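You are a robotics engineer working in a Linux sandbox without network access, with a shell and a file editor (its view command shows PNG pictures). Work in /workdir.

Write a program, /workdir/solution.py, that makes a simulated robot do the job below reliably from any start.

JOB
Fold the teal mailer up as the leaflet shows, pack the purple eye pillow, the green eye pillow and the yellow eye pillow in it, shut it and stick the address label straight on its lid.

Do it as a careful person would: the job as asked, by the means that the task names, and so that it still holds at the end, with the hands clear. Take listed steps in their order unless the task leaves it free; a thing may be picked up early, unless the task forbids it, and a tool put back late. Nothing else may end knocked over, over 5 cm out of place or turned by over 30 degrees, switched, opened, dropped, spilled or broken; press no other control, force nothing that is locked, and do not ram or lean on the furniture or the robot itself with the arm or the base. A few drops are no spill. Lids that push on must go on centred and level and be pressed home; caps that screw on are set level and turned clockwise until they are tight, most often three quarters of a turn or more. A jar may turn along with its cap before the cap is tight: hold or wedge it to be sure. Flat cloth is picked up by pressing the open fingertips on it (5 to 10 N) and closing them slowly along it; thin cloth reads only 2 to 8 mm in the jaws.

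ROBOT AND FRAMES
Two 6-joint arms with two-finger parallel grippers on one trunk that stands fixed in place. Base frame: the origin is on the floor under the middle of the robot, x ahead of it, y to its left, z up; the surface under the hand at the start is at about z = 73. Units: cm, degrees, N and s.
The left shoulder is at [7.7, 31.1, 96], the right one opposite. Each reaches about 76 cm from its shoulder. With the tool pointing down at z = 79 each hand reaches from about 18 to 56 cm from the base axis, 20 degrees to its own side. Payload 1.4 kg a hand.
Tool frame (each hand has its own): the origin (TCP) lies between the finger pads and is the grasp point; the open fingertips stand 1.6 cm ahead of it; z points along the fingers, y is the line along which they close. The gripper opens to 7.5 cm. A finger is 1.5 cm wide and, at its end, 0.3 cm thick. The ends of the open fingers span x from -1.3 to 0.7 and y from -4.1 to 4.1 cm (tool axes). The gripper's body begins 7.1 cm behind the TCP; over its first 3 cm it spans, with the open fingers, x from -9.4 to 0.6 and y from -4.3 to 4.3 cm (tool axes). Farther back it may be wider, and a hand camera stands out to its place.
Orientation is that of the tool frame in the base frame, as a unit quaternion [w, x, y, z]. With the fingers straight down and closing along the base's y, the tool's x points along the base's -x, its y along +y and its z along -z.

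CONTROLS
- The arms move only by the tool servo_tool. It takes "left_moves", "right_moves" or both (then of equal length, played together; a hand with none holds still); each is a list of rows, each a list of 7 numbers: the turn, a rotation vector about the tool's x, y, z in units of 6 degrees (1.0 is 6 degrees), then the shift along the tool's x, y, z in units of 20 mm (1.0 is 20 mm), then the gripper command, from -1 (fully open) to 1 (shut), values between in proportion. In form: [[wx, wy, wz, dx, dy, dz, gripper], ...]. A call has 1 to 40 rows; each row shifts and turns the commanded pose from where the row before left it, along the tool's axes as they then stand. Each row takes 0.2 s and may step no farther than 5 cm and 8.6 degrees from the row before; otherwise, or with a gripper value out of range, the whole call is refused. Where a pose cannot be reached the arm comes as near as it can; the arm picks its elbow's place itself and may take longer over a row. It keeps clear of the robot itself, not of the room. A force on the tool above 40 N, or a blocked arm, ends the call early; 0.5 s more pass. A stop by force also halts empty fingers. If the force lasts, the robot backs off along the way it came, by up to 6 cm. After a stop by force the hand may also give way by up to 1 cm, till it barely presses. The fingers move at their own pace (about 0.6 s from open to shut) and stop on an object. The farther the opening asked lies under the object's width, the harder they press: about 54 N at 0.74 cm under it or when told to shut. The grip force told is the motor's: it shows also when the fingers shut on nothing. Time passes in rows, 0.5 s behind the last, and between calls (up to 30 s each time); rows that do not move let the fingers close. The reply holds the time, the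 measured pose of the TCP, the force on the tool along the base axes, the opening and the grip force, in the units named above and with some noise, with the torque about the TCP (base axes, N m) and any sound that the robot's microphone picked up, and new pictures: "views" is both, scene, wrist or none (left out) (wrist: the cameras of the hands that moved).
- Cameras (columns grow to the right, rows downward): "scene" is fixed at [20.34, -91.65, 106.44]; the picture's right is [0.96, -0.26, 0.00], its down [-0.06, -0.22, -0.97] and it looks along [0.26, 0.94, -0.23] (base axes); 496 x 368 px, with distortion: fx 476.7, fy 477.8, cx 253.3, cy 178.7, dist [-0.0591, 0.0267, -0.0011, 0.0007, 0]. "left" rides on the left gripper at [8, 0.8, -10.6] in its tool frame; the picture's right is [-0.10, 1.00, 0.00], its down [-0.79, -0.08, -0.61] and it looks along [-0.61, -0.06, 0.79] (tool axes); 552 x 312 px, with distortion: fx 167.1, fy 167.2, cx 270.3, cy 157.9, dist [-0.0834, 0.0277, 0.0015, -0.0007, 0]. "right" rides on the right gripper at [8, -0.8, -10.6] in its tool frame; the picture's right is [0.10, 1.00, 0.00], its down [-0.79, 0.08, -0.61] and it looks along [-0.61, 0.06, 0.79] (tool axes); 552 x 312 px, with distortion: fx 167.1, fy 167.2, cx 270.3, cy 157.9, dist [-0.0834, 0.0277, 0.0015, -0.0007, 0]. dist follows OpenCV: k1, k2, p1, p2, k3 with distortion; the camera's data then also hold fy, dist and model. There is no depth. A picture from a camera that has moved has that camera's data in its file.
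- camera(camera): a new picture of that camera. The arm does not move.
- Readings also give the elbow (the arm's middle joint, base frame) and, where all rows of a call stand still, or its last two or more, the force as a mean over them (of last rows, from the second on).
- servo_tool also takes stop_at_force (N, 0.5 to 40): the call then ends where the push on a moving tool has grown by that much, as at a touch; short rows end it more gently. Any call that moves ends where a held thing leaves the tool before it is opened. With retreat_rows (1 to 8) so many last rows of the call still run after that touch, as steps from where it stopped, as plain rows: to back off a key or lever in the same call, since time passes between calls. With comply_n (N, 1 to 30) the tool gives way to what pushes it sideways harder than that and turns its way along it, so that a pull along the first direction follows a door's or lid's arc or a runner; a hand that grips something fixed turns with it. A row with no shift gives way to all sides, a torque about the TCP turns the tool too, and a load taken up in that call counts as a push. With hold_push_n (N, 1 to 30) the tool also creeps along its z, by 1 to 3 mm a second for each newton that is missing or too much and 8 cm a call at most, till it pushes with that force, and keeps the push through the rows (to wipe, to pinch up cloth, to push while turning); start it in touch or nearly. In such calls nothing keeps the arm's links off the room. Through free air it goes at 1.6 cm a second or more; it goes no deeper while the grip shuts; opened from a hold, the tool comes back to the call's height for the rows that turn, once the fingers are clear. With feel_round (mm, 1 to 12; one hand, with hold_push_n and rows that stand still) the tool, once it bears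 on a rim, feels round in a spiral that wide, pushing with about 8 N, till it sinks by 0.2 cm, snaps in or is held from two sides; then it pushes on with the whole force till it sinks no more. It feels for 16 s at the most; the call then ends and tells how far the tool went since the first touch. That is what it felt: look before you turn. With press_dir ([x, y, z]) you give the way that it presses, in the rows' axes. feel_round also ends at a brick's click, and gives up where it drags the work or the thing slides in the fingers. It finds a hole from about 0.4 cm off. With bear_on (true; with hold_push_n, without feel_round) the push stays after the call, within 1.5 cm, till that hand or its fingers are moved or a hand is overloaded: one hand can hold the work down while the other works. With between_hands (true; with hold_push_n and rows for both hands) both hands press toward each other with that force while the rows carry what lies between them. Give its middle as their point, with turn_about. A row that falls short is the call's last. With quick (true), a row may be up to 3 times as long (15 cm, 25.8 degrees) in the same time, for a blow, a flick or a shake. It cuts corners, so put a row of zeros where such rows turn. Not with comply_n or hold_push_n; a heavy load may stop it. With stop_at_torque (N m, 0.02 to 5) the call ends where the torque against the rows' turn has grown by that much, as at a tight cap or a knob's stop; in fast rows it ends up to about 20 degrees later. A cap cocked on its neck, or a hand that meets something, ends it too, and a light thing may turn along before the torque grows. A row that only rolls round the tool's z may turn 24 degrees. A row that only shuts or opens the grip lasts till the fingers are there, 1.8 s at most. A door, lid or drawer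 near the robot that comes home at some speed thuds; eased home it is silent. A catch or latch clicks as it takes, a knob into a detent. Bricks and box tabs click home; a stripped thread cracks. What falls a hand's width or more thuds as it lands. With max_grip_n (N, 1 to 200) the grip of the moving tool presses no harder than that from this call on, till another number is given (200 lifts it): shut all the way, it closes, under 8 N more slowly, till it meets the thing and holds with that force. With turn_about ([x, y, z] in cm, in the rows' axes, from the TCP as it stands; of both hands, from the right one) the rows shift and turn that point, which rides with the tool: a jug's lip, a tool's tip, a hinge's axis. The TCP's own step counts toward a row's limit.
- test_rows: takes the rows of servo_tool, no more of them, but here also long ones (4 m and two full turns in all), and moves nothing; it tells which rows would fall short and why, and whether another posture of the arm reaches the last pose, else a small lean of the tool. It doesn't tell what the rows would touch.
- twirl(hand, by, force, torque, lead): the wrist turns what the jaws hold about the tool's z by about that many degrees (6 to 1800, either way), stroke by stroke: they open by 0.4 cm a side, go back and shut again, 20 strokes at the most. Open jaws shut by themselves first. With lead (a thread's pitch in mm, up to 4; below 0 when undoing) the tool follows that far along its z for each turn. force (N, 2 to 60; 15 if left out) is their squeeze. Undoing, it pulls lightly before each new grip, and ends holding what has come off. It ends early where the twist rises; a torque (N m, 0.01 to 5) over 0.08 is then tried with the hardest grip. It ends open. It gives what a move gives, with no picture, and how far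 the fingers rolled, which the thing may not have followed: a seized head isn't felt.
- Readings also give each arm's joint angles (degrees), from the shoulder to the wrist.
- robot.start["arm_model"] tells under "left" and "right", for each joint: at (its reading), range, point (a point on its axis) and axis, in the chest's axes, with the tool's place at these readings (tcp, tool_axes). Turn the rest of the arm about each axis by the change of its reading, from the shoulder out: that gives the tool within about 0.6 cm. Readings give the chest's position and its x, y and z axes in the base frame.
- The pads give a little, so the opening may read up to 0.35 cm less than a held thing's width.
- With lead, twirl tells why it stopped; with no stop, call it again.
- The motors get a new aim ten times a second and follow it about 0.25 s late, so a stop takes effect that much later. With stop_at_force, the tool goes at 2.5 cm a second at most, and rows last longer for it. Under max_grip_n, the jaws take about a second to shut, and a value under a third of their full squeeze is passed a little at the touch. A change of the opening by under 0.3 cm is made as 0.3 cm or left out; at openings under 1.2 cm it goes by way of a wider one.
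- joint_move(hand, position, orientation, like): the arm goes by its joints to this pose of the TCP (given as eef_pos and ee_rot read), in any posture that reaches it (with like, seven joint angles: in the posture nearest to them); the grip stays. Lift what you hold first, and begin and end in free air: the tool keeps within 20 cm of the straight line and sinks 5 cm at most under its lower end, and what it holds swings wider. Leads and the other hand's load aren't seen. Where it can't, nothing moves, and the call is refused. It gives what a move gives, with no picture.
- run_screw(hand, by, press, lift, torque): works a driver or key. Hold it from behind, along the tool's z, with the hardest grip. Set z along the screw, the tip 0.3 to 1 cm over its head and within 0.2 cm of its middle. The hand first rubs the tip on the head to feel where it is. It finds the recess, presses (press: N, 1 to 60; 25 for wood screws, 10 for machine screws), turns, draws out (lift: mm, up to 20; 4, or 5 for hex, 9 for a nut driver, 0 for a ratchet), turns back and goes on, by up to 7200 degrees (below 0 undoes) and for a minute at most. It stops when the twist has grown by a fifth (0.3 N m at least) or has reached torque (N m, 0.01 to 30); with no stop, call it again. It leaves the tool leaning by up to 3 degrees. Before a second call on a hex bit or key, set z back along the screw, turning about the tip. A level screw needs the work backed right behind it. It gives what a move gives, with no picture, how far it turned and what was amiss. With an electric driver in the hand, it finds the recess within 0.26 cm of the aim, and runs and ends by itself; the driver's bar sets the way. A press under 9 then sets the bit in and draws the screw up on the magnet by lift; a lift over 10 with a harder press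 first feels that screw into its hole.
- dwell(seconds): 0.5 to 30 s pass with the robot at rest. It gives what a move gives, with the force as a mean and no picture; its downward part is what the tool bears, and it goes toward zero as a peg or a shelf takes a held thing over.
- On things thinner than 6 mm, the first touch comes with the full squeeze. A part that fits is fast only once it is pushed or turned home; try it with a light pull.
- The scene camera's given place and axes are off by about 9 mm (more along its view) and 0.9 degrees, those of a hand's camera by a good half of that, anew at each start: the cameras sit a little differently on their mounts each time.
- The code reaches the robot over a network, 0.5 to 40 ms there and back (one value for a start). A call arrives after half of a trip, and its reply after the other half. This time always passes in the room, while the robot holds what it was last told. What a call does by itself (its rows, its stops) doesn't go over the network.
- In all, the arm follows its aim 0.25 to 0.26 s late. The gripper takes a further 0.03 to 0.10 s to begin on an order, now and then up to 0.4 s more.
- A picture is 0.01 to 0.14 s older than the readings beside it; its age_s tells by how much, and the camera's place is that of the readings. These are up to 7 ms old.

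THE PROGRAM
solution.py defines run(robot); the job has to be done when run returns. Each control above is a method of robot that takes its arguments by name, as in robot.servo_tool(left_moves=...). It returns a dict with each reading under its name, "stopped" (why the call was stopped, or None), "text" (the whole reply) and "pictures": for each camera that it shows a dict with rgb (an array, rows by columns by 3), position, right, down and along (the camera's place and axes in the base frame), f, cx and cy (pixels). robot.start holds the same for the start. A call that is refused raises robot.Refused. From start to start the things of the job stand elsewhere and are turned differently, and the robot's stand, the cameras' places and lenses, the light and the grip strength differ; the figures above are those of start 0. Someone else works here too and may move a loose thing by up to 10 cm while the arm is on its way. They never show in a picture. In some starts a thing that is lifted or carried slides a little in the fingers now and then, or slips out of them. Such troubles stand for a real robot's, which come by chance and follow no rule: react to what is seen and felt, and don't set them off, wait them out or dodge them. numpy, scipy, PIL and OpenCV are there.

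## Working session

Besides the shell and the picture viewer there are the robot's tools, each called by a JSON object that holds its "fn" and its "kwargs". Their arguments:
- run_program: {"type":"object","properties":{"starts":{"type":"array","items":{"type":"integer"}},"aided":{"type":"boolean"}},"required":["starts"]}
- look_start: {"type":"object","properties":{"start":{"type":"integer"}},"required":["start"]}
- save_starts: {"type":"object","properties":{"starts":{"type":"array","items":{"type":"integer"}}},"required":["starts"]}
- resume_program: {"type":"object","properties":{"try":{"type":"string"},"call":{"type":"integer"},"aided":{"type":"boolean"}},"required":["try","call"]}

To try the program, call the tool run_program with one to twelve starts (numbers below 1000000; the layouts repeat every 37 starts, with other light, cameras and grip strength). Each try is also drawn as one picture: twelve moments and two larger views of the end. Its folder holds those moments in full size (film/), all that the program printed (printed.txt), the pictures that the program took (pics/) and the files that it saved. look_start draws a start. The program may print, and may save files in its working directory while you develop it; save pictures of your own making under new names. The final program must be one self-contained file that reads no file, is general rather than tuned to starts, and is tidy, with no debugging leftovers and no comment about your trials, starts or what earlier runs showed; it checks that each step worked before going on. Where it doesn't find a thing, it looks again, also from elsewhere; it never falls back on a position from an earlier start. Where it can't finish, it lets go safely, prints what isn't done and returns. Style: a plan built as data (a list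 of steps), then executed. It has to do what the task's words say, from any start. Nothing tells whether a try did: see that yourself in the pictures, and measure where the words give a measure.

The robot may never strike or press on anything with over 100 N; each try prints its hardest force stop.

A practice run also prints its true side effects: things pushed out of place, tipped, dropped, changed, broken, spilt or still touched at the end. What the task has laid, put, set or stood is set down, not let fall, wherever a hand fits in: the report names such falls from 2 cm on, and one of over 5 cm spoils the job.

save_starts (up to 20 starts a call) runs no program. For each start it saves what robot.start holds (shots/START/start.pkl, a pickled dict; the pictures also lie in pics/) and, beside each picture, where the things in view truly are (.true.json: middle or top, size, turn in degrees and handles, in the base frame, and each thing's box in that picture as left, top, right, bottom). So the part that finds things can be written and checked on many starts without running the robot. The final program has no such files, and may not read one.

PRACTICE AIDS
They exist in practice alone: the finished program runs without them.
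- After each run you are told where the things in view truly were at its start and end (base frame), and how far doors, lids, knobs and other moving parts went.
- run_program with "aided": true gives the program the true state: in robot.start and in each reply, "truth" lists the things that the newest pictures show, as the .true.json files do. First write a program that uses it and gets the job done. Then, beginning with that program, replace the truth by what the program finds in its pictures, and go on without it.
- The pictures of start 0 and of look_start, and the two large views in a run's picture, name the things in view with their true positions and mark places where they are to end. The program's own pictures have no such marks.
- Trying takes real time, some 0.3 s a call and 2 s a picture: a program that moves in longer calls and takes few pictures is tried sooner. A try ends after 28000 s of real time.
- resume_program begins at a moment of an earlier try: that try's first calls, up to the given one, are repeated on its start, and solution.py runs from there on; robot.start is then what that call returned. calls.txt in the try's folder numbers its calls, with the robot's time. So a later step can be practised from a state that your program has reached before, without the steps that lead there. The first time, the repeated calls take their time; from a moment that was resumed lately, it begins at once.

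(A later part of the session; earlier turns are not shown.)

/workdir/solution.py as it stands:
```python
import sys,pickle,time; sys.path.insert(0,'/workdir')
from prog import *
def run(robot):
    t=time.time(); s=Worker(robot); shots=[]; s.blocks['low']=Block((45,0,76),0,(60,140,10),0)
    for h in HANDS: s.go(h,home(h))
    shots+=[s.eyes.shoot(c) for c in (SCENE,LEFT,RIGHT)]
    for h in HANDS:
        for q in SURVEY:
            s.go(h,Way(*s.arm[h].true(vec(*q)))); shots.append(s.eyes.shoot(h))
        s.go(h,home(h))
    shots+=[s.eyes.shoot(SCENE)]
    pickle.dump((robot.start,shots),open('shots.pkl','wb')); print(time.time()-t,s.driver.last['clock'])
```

```bash
cd /workdir; ls runs/066_start30; for r in runs/04[6-9]* runs/05* runs/06* runs/07[0-6]*; do [ -f $r/solution.py ] && echo "$r: $(grep -v -E '^(import|from|def run)' $r/solution.py | tr '\n' ' ' | sed -E 's/ +/ /g; s/s=Job\(robot\); b=s.b;//; s/except RuntimeError as e: log\(e\)//' | cut -c1-420)"; done | tail -32
```

```text
calls.txt
film
film.png
log.txt
pics
printed.txt
rec.pkl
solution.py
state2.pkl
runs/046_start30: def at(s,a,rest=0,F=0,r=5.2): e=s.box.D(-cosd(a),0,sind(a)); n=s.box.D(-sind(a),0,-cosd(a)) return W(s.box.P(-6.65,5,.15)+r*e+.35*n,s.ori(-10,-ramp(a,20,15,60,15,170,5),-90),0,tip(),-n*(F+crease(a,21,rest)/r),card={'front':a})  w=at(s,50,80); b.move(left=[w.but(d=7*EZ-2*EX),w]) b.move(left=[at(s,a,70) for a in range(60,141,10)],speed=8); s.see('140',hands=['left']) for a,F in((150,2),(155,6),(160,10),(165,16)): b.mov
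runs/047_start30: def at(s,a,rest=0,F=0,r=5.2): e=s.box.D(-cosd(a),0,sind(a)); n=s.box.D(-sind(a),0,-cosd(a)) return W(s.box.P(-6.65,7.5,.15)+r*e+.35*n,s.ori(-10,-ramp(a,20,15,60,15,170,5),-90),0,tip(),-n*(F+crease(a,21,rest)/r),card={'front':a})  s.lift('right',12*EZ); s.pin('right',2.8,-13,s.ori(10,0,90),F=24); s.see('pin',hands=['right']) w=at(s,50,80); b.move(left=[w.but(d=7*EZ-2*EX),w]) b.move(left=[at(s,a,70) for a in range(60,1
runs/048_start30:  s=Job(robot); s.roll('left') 
runs/049_start30:  s=Job(robot); s.fold_back(); s.press_back(); s.carry(40.5,0); s.home('right'); s.front(); s.lift('right',12*EZ); s.clamp('right',7.5); s.ear('left',-1); s.ear('left',1); s.tap() if s.mock: s.roll('left') 
runs/050_start30:  s=Job(robot); s.fold_back(); s.press_back(); s.carry(40.5,0); s.home('right'); s.front(); s.lift('right',12*EZ); s.clamp('right',7.5); s.ear('left',-1); s.ear('left',1); s.tap() if s.mock: s.roll('left') 
runs/051_start30:  s=Job(robot); s.box.a['back']=76; s.ear('left',1); s.tap(); s.roll('left') 
runs/052_start30:   s.box.a['back']=76; h='left'; j=1 w=s.ear_at(h,j,-26).but(card=None,F=O3); far=w.but(d=s.box.D(0,4.5,1.5)); s.go(left=hover(far,7)); b.move(left=far); s.see('far',('left',),[h]) b.move(left=w); s.see('w',('left',),[h]) for e in (0,20,45,70): b.move(left=s.ear_at(h,j,e)); s.see(str(e),('left',),[h]) 
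runs/053_start30:   s.box.a['back']=76; w=b.way['right'].but(R=s.ori(-20,2,90)) b.move(right=w.but(o=2),hold=1); b.move(right=w,hold=4); s.accept('right'); s.see('re',hands=['right']) s.ear('left',1); s.tap(); s.roll('left') 
runs/054_start30:   s.see('start',hands=HANDS) s.both_ears('left',s.box.a['back']) b.move(right=b.way['right'].but(o=3,F=O3),hold=2); s.lift('right',10*EZ); s.see('free',('scene','right'),HANDS) 
runs/055_start30:   s.see('start',hands=HANDS) s.both_ears('left',69) b.move(right=b.way['right'].but(o=3,F=O3),hold=2); s.lift('right',10*EZ); s.see('free',('scene','right'),HANDS) 
runs/056_start30:   w=b.way['left']; p,R=b.pose('left') b.move(left=w.but(p=p+R@w.at,R=R,F=-1*EZ)); s.shift('left',40.5,3); b.move(left=b.way['left'].but(F=-15*EZ)) s.ear('right',-1); s.ear('right',1); s.roll('right') 
runs/057_start30:   w=b.way['left']; p,R=b.pose('left') b.move(left=w.but(p=p+R@w.at,R=R,F=-1*EZ)); s.shift('left',40.5,3); b.move(left=b.way['left'].but(F=-15*EZ)) s.ear('right',1); s.ear('right',-1); s.roll('right') 
runs/058_start30:   s.roll('right') 
runs/059_start30:   s.roll('right') 
runs/060_start30:   h='right'; k=-1; P=s.box.P; C=('scene',); palm=A(.6,0,-7.1) w=W(P(-3.9,k*10.46,8),s.ori(-47),2.5,palm); b.move(right=w); b.move(right=w.but(o=0),hold=8,max_grip_n=8); s.see('shut',C,hands=[h]) w=w.but(d=-1*EZ,o=0) for F in(8,20): b.move(right=w.but(F=-F*EZ),hold=2,speed=3); s.see('press',C,hands=[h]) p,R=b.pose('left'); l=b.way['left']; b.move(left=l.but(p=p+R@l.at,R=R,F=O3,o=3),hold=3,max_grip_n=200); s.see('left 
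runs/061_start30:   h='right'; k=-1; P=s.box.P; C=('scene','left'); palm=A(.6,0,-7.1) s.go(left=W(P(-4,5,8),s.ori(-38,15,-80),7.5,tip())); s.see('look',('left',)) w=b.way[h].but(d=-.4*EZ,F=-22*EZ); b.move(right=w,hold=1); s.see('press',C,hands=[h]) for o in(1.3,1.7,2.1): b.move(right=w.but(o=o),hold=2,max_grip_n=200); s.see('open',C,hands=[h]) b.move(right=w.but(o=0),hold=3); s.see('hard',C,hands=[h]) b.move(right=w.but(o=0,F=O3,d=.7*
runs/062_start30:  s=Job(robot); b=s.b s.hold_wall('right'); s.lift('left',A(-3,4,8)); s.go(left=W(A(38,24,88),DOWN,0)); b.move(right=b.way['right'].but(F=-1*EZ)); s.shift('right',40.5,-1); b.move(right=b.way['right'].but(F=-12*EZ)); s.ear('left',1); s.roll('left',True) 
runs/063_start30:  s=Job(robot); b=s.b s.wing_back('left'); s.roll('left',True) 
runs/064_start30:  s=Job(robot); b=s.b s.latch('left') 
runs/065_start30:  s=Job(robot); b=s.b s.latch('left') 
runs/066_start30:   h='left'; k=1; P=s.box.P def show(tag): if s.mock: return b.look('scene'); t=b.truth; a=[t['left '+n]['now'] for n in('outer wall','wall top','inner wall')]; c=np.cumsum(a); w=b.way[h] log(tag,a,'tip v',10.8+6.53*cosd(c[0])+.68*cosd(c[1])+6.61*cosd(c[2]),'z',6.53*sind(c[0])+.68*sind(c[1])+6.61*sind(c[2])-.15,'err',b.point(h,w.at)-w.p,'push',b.push(h).round(),b.last[h+'_opening'],b.last[h+'_grip_force']) w=W(P(-4.3,
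runs/067_start30:   s.see('start') if s.mock: s.box.c[:2]=41.1,-1.6; s.box.yaw=-2 s.off_wall('left'); s.off_wall('right'); s.home('right'); s.see('free') for c,yaw,v in(((27.8,32.5),168,-6),((40.8,34.3),-74,6),((61.1,22.6),163,0)): s.pack(A(*c),yaw,v) 
runs/068_start30:   s.see('start') s.pack(A(61.1,22.6),163,0); s.home('left'); s.slide('right',48,0); s.fold_tuck(); s.fold_wings(); s.lower() 
runs/069_start30:   s.see('start') s.fold_tuck(); s.fold_wings(); s.lower(); s.shut() 
runs/070_start30:   s.see('start'); b.move(right=b.way['right'].but(F=-10*EZ)) s.fold_tuck(); s.fold_wing('left'); s.off_wall('right'); s.fold_wing('right'); s.lower(); s.shut(); s.press_lid() 
runs/071_start30:   s.see('start'); s.off_wall('right'); s.home('right') try: s.fold_tuck(); s.fold_wings(); s.flatten(); s.lower(); s.shut(); s.press_lid()  
runs/072_start30:   s.see('start'); s.off_wall('right'); s.slide('right',48,0) try: s.fold_tuck(); s.off_wall('right'); s.fold_wings(); s.flatten(); s.lower(); s.shut(); s.press_lid()  
runs/073_start30:   s.see('start') try: s.fold_wing('left'); s.off_wall('right'); s.fold_wing('right'); s.lower(); s.shut(); s.press_lid()  
runs/074_start30:   s.see('start') try: s.fold_wing('left'); s.off_wall('right'); s.fold_wing('right'); s.off_side('right',0); s.lower(); s.shut(); s.press_lid()  
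runs/075_start30:   s.see('start') try: s.fold_wing('left'); s.off_wall('right'); s.fold_wing('right'); s.off_side('right',0); s.lower(); s.shut(); s.press_lid()  
runs/076_start30:   s.frozen=1; s.see('start') try: s.let_lid('left',29); s.shut()  
```

```bash
cd /workdir; grep -h -o -E "s\.prise\([^;]*" runs/0[34]*/solution.py | sort | uniq -c; grep -h -o -E ".{0,60}s\.handle.{0,100}" runs/0[34]*/solution.py | sort | uniq -c; for r in 050 055 057 059 062 063 075 076; do echo == $r; grep -E "^\[" runs/${r}_start30/log.txt | sed -E 's/ n=[0-9]+//; s/, 73.1\]/]/' | cut -c1-120 | awk 'NR%2==1' | head -14; done
```

```text
== 050
[over] t=81.9 [36.6, 1.9] -89.0 0 lbe=-1 llwg=13 rbe=-1 rfe=1 rlwg=-22
[140] t=108.4 [36.5, 1.9, 73.2] -89.0 0 bw=138 lbe=-4 llwg=18 rbe=-4 rfe=1 riw=29 rlwg=-7
[152] t=110.4 [36.5, 1.9] -89.0 0 bw=145 lbe=-17 llwg=18 rbe=-17 rfe=1 riw=29 rlwg=-7
[pressed] t=116.1 [36.5, 1.9, 73.2] -89.0 0 lbe=-10 llwg=18 rbe=-10 rfe=1 riw=29
[moved] t=132.1 [40.0, 0.0, 73.2] -90.0 0 bw=81 lbe=-10 llwg=3 l=2 rfe=1 riw=29
[again] t=150.6 [40.1, -0.1] -90.0 0 bw=79 lbe=-10 llwg=11 riw=29
[tab] t=179.8 [40.1, -0.1] -90.0 0 bw=78 lfe=30 rbe=-10
[let go] t=189.8 [40.2, -0.1] -90.0 0 bw=78 fw=34 lfe=18 rbe=-10
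[ear over] t=210.4 [39.9, 0.0, 73.2] -91.0 0 fw=85 lbe=-10 lfe=172 riw=28
[ear over] t=219.6 [40.1, -0.1, 73.2] -92.0 0 bw=65 fw=84 lbe=-10 lfe=88 llwg=11
[tapped] t=232.9 [40.2, -0.2, 73.2] -92.0 0 fw=84 lbe=-7 llwg=10 riw=28
== 055
[start] t=239.2 [39.8, 0.1, 73.2] -90.0 0 fw=86 lbe=77 lfe=88 llwg=12 rbe=-9 riw=28
[pinched] t=249.5 [39.9, 0.0, 73.2] -91.0 0 bw=69 fw=86 lbe=88 lfe=88
[drawn] t=251.8 [39.9, 0.0] -91.0 0 bw=80 fw=86 lbe=89 lfe=89
[down] t=254.5 [39.9, 0.0] -91.0 0 fw=86 lbe=87 lfe=87 llwg=16
[free] t=259.3 [39.9, 0.0, 73.2] -91.0 0 bw=91 fw=86 lbe=87 lfe=87 llwg=16 rlwg=-7
== 057
[moved] t=262.1 [40.0, 2.2, 73.4] -91.0 1 bw=91 fw=86 lbe=87 lfe=87 llwg=16 low=1
[ear] t=276.1 [40.1, 2.4, 73.4] -91.0 1 bw=91 fw=86 lbe=88 lfe=87 low=2 l=-1 rbe=87 rlwg=-5
[ear] t=284.5 [40.1, 2.4, 73.4] -91.0 1 fw=86 lbe=88 lfe=87 low=2 l=-1 rbe=86 rfe=85 rlwg=-5
[up] t=292.4 [40.1, 2.4, 73.4] -91.0 1 lbe=88 lfe=87 low=2 rbe=88 rfe=85 riw=60 row=49 rwt=12
[level] t=295.1 [40.1, 2.4, 73.3] -91.0 1 lbe=87 lfe=87 low=1 rbe=89 rfe=87 riw=106 row=67 rwt=11
[234] t=297.5 [40.6, 3.3, 73.2] -89.0 0 lbe=87 lfe=87 rbe=89 rfe=111 riw=126 row=83 rwt=-12
[shut] t=299.8 [40.9, 3.6, 73.2] -87.0 0 fw=92 lbe=87 lfe=87 rbe=90 rfe=119 riw=120 row=88 rwt=-5
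== 059
[under] t=288.4 [40.1, 2.4, 73.4] -91.0 1 bw=91 fw=86 lbe=87 lfe=87 low=2 riw=30 rwt=1
[level] t=294.3 [40.3, 2.8, 73.2] -89.0 0 lbe=88 lfe=87 rbe=90 rfe=90 riw=72 rlwg=-5 row=90 rwt=13
[235] t=296.4 [40.3, 2.9] -89.0 0 lbe=88 lfe=87 rbe=90 rfe=90 riw=138 row=90 rwt=9
[shut] t=299.8 [40.6, 3.2] -88.0 0 lbe=88 lfe=87 rbe=90 rfe=90 riw=124 row=90 rwt=50
[press] t=303.1 [40.7, 3.2, 73.2] -88.0 0 lbe=88 lfe=87 rbe=90 rfe=90 riw=121 row=90 rwt=56
[open] t=308.3 [40.7, 3.3] -88.0 0 bw=91 fw=86 lbe=88 lfe=87 rbe=90 rfe=90 riw=110 rlwg=-5 row=89 rwt=56
== 062
[held] t=339.4 [40.9, 3.6] -89.0 0 bw=88 fw=86 lbe=77 lfe=87 llwg=16 rfe=90 riw=93 rlwg=-5 row=90 rwt=88
[ear over] t=356.1 [40.4, -0.7, 73.3] -89.0 1 bw=88 fw=86 lbe=170 lfe=87 llwg=16 rfe=90 riw=93 row=90 rwt=88
[under] t=363.2 [40.3, -0.9, 74.5] -89.0 7 bw=88 fw=86 lbe=86 lfe=87 rfe=90 riw=92 rlwg=-5 row=90 rwt=88
[level] t=369.9 [42.0, -3.3] -96.0 0 bw=86 lbe=107 lfe=106 liw=-3 llwg=91 low=91 lwt=7 rfe=90 riw=91 row=90 rwt=90
[235] t=372.4 [42.9, -4.5] -100.0 0 bw=85 lbe=117 lfe=128 liw=5 llwg=136 low=92 lwt=15 rfe=90 riw=90 row=90 rwt=90
[shut] t=375.2 [43.0, -4.5] -100.0 0 bw=85 lbe=100 lfe=104 liw=12 llwg=155 low=91 lwt=29 rfe=90 riw=90 row=90 rwt=90
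[shut] t=380.0 [42.9, -4.4] -100.0 0 bw=85 fw=86 lbe=106 lfe=115 liw=8 llwg=159 low=91 rfe=90 riw=90 row=90 rwt=91
[shut] t=384.0 [42.9, -4.4] -99.0 0 bw=85 fw=86 lbe=112 lfe=125 liw=-7 low=92 lwt=44 rfe=90 riw=90 row=90 rwt=91
[shut] t=388.2 [42.6, -4.2] -98.0 0 bw=85 fw=86 lbe=109 lfe=120 liw=-3 low=92 lwt=15 rfe=90 riw=90 row=90 rwt=91
== 063
[wing over] t=360.9 [40.3, -0.7, 73.2] -89.0 0 bw=88 fw=86 lbe=86 lfe=87 llwg=-2 l=-4 rfe=90 riw=93 rlwg=-5 row=90 rwt=8
[under] t=367.6 [40.3, -0.8, 74.4] -89.0 7 bw=88 fw=86 lbe=86 lfe=87 rfe=90 riw=92 rlwg=-5 row=90 rwt=88
[level] t=374.0 [40.6, -1.1, 73.2] -89.0 0 bw=88 fw=86 lbe=90 lfe=90 liw=10 llwg=8 low=90 rfe=90 riw=92 row=90 rwt=88
[235] t=376.2 [40.6, -1.1] -90.0 0 bw=88 lbe=90 lfe=90 liw=46 llwg=8 low=90 lwt=99 rfe=90 riw=92 row=90 rwt=88
[shut] t=379.4 [41.1, -1.4] -92.0 0 bw=88 fw=86 lbe=90 lfe=90 liw=64 llwg=8 low=89 rfe=90 riw=92 row=90 rwt=88
[shut] t=383.8 [41.1, -1.4] -92.0 0 bw=88 fw=86 lbe=90 lfe=90 liw=67 llwg=8 low=90 rfe=90 riw=92 row=90 rwt=88
[shut] t=387.4 [41.1, -1.4] -92.0 0 bw=88 fw=86 lbe=90 lfe=90 liw=69 llwg=8 low=90 rfe=90 riw=92 row=90 rwt=88
[shut] t=391.0 [41.1, -1.4] -92.0 0 bw=88 fw=86 lbe=90 lfe=90 liw=71 llwg=8 low=90 rfe=90 riw=92 row=90 rwt=88
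== 075
[start] t=526.3 [48.1, 0.3] -90.0 0 bw=90 fw=89 llwg=3 lwt=91 rfe=90 riw=95 rlwg=-5 row=90 rwt=85 tf=49
[160] t=550.8 [48.0, 0.3, 73.2] -89.0 0 fw=89 liw=89 llwg=151 lwt=90 l=-3 rfe=90 riw=95 row=90 rwt=85 tf=49
[wing] t=573.0 [48.2, 0.2] -87.0 0 liw=89 llwg=172 low=90 lwt=90 riw=95 rlwg=37 row=90 rwt=84 tf=49
[flat] t=582.2 [48.2, 0.2, 73.2] -87.0 0 liw=89 llwg=172 low=90 lwt=90 riw=96 rlwg=172 row=90 rwt=84 tf=49
[low] t=589.6 [48.6, 0.3, 73.4] -83.0 1 bw=91 fw=90 liw=89 llwg=172 low=90 lwt=90 l=57 rlwg=95 rwt=84 tf=49
[in] t=597.9 [48.3, 0.4, 73.3] -84.0 1 bw=91 fw=90 liw=89 llwg=172 low=90 lwt=90 l=63 rfe=90 rlwg=95 tf=101
[pinned] t=606.2 [48.3, 0.5, 73.3] -84.0 1 bw=90 liw=89 llwg=172 low=90 lwt=90 l=65 riw=96 rlwg=95 rwt=84 tf=55
[free] t=610.9 [47.4, 7.2] -85.0 0 bw=91 fw=89 liw=89 llwg=155 low=90 lwt=90 l=65 riw=96 rlwg=95 rwt=84 tf=55
[pressed] t=616.5 [49.8, 7.6] -81.0 0 bw=91 fw=89 liw=89 llwg=169 low=90 lwt=90 l=78 rfe=90 riw=96 rlwg=95 tf=60
== 076
[start] t=589.6 [48.6, 0.3, 73.4] -83.0 1 bw=91 fw=90 liw=89 llwg=172 low=90 lwt=90 l=57 rlwg=95 rwt=84 tf=49
[off] t=595.4 [43.1, 1.1] -83.0 0 liw=89 llwg=104 low=90 lwt=90 l=27 riw=96 rlwg=95 row=90 rwt=84 tf=49
[72] t=616.6 [43.1, 1.1] -83.0 0 bw=91 fw=90 liw=89 llwg=103 low=90 lwt=90 l=49 rlwg=95 rwt=84 tf=79
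[settled] t=623.0 [43.4, 1.2] -83.0 0 bw=91 fw=90 liw=89 llwg=103 low=90 lwt=90 l=54 rlwg=95 rwt=84 tf=114
[let] t=625.7 [41.9, 1.2] -85.0 0 bw=91 fw=89 llwg=103 lwt=90 l=69 rfe=90 riw=96 rlwg=95 rwt=84 tf=103
[pressed] t=629.2 [41.2, 1.2] -86.0 0 bw=91 fw=89 llwg=106 lwt=90 l=82 rfe=90 riw=96 rlwg=94 rwt=84 tf=96
```

```bash
cd /workdir; grep -l -E "prise|handle" runs/0*/solution.py | tail -8; grep -h -E "prise\(|handle\(" runs/0[234]*/solution.py old/* 2>/dev/null | grep -v "def " | sed -E 's/ +/ /g' | cut -c1-330 | sort | uniq | tail -12; grep -E "pinch|slipped|again|prised|handle|moved" runs/0[34]*/log.txt | sed -E 's/ n=[0-9]+//; s/, 73.1\]/]/; s/runs.//; s/_start30.log.txt//' | cut -c1-100 | tail -40
```

```text
runs/026_start30/solution.py
runs/029_start30/solution.py
runs/030_start30/solution.py
runs/032_start30/solution.py
runs/042_start30/solution.py
runs/044_start30/solution.py
 j.handle('right'); j.shift('right',40.5,0); j.let_go('right'); j.see('free')
 j.prise('left',(-1.5,17.9),(0,1),6.37,j.ori(-15),(45,50)); j.box.a['innerL']=28
 j.prise('left',(19.6,9.7),(0,1),5.34,j.ori(-35),(36,)); j.lift('left',8*EZ); j.see('wing')
 j.prise('left',(19.6,9.7),(0,1),5.34,j.ori(-35),(38,))
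 j.prise('left',P(20.5,9.7),D(0,1),5.34,j.ori(-25)); j.lift('left',8*EZ); j.see('wing')
 j.prise('right',(-6.65,-6),(-1,0),6.47,j.ori(0,-15,-90)); j.lift('right',10*EZ); j.home('right'); j.see('front')
 j.prise('right',(0,-17.9),(0,-1),6.37,j.ori(-15),(45,45)); j.box.a['innerR']=29
 j.prise('right',(0,-17.9),(0,-1),6.37,j.ori(-15),(45,50)); j.box.a['innerR']=29
 j.prise('right',P(-6.65,-6),D(-1,0),6.47,j.ori(0,-10,-90)); j.lift('right',8*EZ); j.home('right'); j.see('front')
 s.prise('left',(-9.5,10.5),(0,1),6.02,s.ori(0),(40,),2); s.box.a['fearL']=13
 s.prise('right',(-6.65,-6),(-1,0),6.47,s.ori(-15,0,90),(45,)); s.box.a['front']=18
 w,B,axis=s.prise(h,s.box.P(0,k*17.9),D(0,k),6.37,s.ori(-tilt),55)
032:  choose handle (45, -15, -4.5) 
032:[handle] t=39.3 [36.6, -0.1, 73.2] -88.0 0 riw=41 rwt=3
032:[moved] t=40.5 [36.7, 1.7, 73.2] -90.0 0 riw=41 rwt=4
032:  pinch 5.61 5.34 [-0.58 -0.23 -0.23]
032:[prised] t=63.8 [36.8, 1.8, 73.2] -90.0 0 llwg=14 riw=29 rwt=1
032:  pinch 7.22 6.47 [ 0.23 -0.09  0.02]
032:  slipped
032:[again] t=111.9 [37.2, 2.0] -91.0 0 bw=30 riw=29
032:  pinch 6.49 6.47 [-0.01 -0.1   0.03]
032:  slipped
032:[again] t=121.8 [36.8, 1.9, 73.2] -92.0 0 bw=30 riw=29
032:  pinch 6.51 6.47 [-0.07 -0.23  0.05]
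032:  slipped
032:[again] t=138.1 [36.5, 1.8, 73.2] -93.0 0 bw=29 riw=29
034:    pinch 6.05 8.0 B [-0.45 -0.1   0.03] A [-6.8  -0.09 -0.1 ] rot [-0.3  -1.24 -0.09] push [  2
034:    pinch 6.51 5.8 B [-0.05 -0.18  0.03] A [-6.82 -0.89 -0.1 ] rot [-0.73 -1.17 -0.03] push [  1
035:    pinch 6.81 8.6 B [ 0.42 -0.18 -0.01] Az -0.12 rot -0.95 push [  4.17   0.28 -19.17] [-3.4 -0
038:[moved] t=98.5 [37.6, 2.2, 74.7] -94.0 14 bw=14 fw=1 llwg=22 rfe=1 riw=29
041:[moved] t=95.8 [41.2, 0.2, 73.2] -88.0 0 bw=86 lbe=-1 l=2 rfe=1
041:  pinch 6.23 6.02 [ 0.08 -0.06 -0.01]
041:[prised] t=126.0 [39.8, -0.5] -83.0 0 bw=72 lbe=-1 lfe=19 llwg=12 riw=29
042:[moved] t=97.2 [39.9, 0.0, 73.2] -91.0 0 bw=82 lbe=-1 llwg=2 l=3 rfe=1 rlwg=-12
042:  pinch 6.37 6.02 [-0.19 -0.19 -0.01]
042:[prised] t=123.1 [39.9, 0.0, 73.2] -91.0 0 bw=74 lbe=-1 lfe=14 llwg=8 riw=29
044:  pinch 6.37 6.02 [-0.24 -0.19 -0.03]
044:  slipped
044:[again] t=116.8 [39.8, 0.3, 73.2] -92.0 0 bw=74 lbe=-1 llwg=8 riw=29
044:  pinch 6.05 6.02 [ 0.19  0.05 -0.01]
044:[prised] t=133.8 [39.8, 0.3] -92.0 0 bw=73 lbe=-1 lfe=14 llwg=8 riw=29
044:[pinched] t=167.6 [39.9, 0.3] -93.0 0 bw=73 fw=87 rbe=-1
044:  pinch 5.82 6.37 [-0.23  0.24 -0.02]
044:  slipped
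044:[again] t=237.2 [40.0, 0.3] -93.0 0 bw=68 fw=64 lbe=72 lfe=82 liw=13 lwt=-2
044:  pinch 6.28 6.37 [-0.47  0.04  0.02]
044:  slipped
044:[again] t=253.6 [40.0, 0.3] -93.0 0 bw=76 fw=65 lbe=72 lfe=82 liw=12 lwt=-2
044:  pinch 6.3 6.37 [-0.09 -0.15  0.02]
044:  slipped
044:[again] t=270.7 [40.0, 0.3] -93.0 0 bw=76 fw=66 lbe=72 lfe=82 liw=17
049:[moved] t=91.5 [35.8, -0.1, 73.2] -89.0 0 bw=70 llwg=5 l=2 rbe=-1 rfe=1
```

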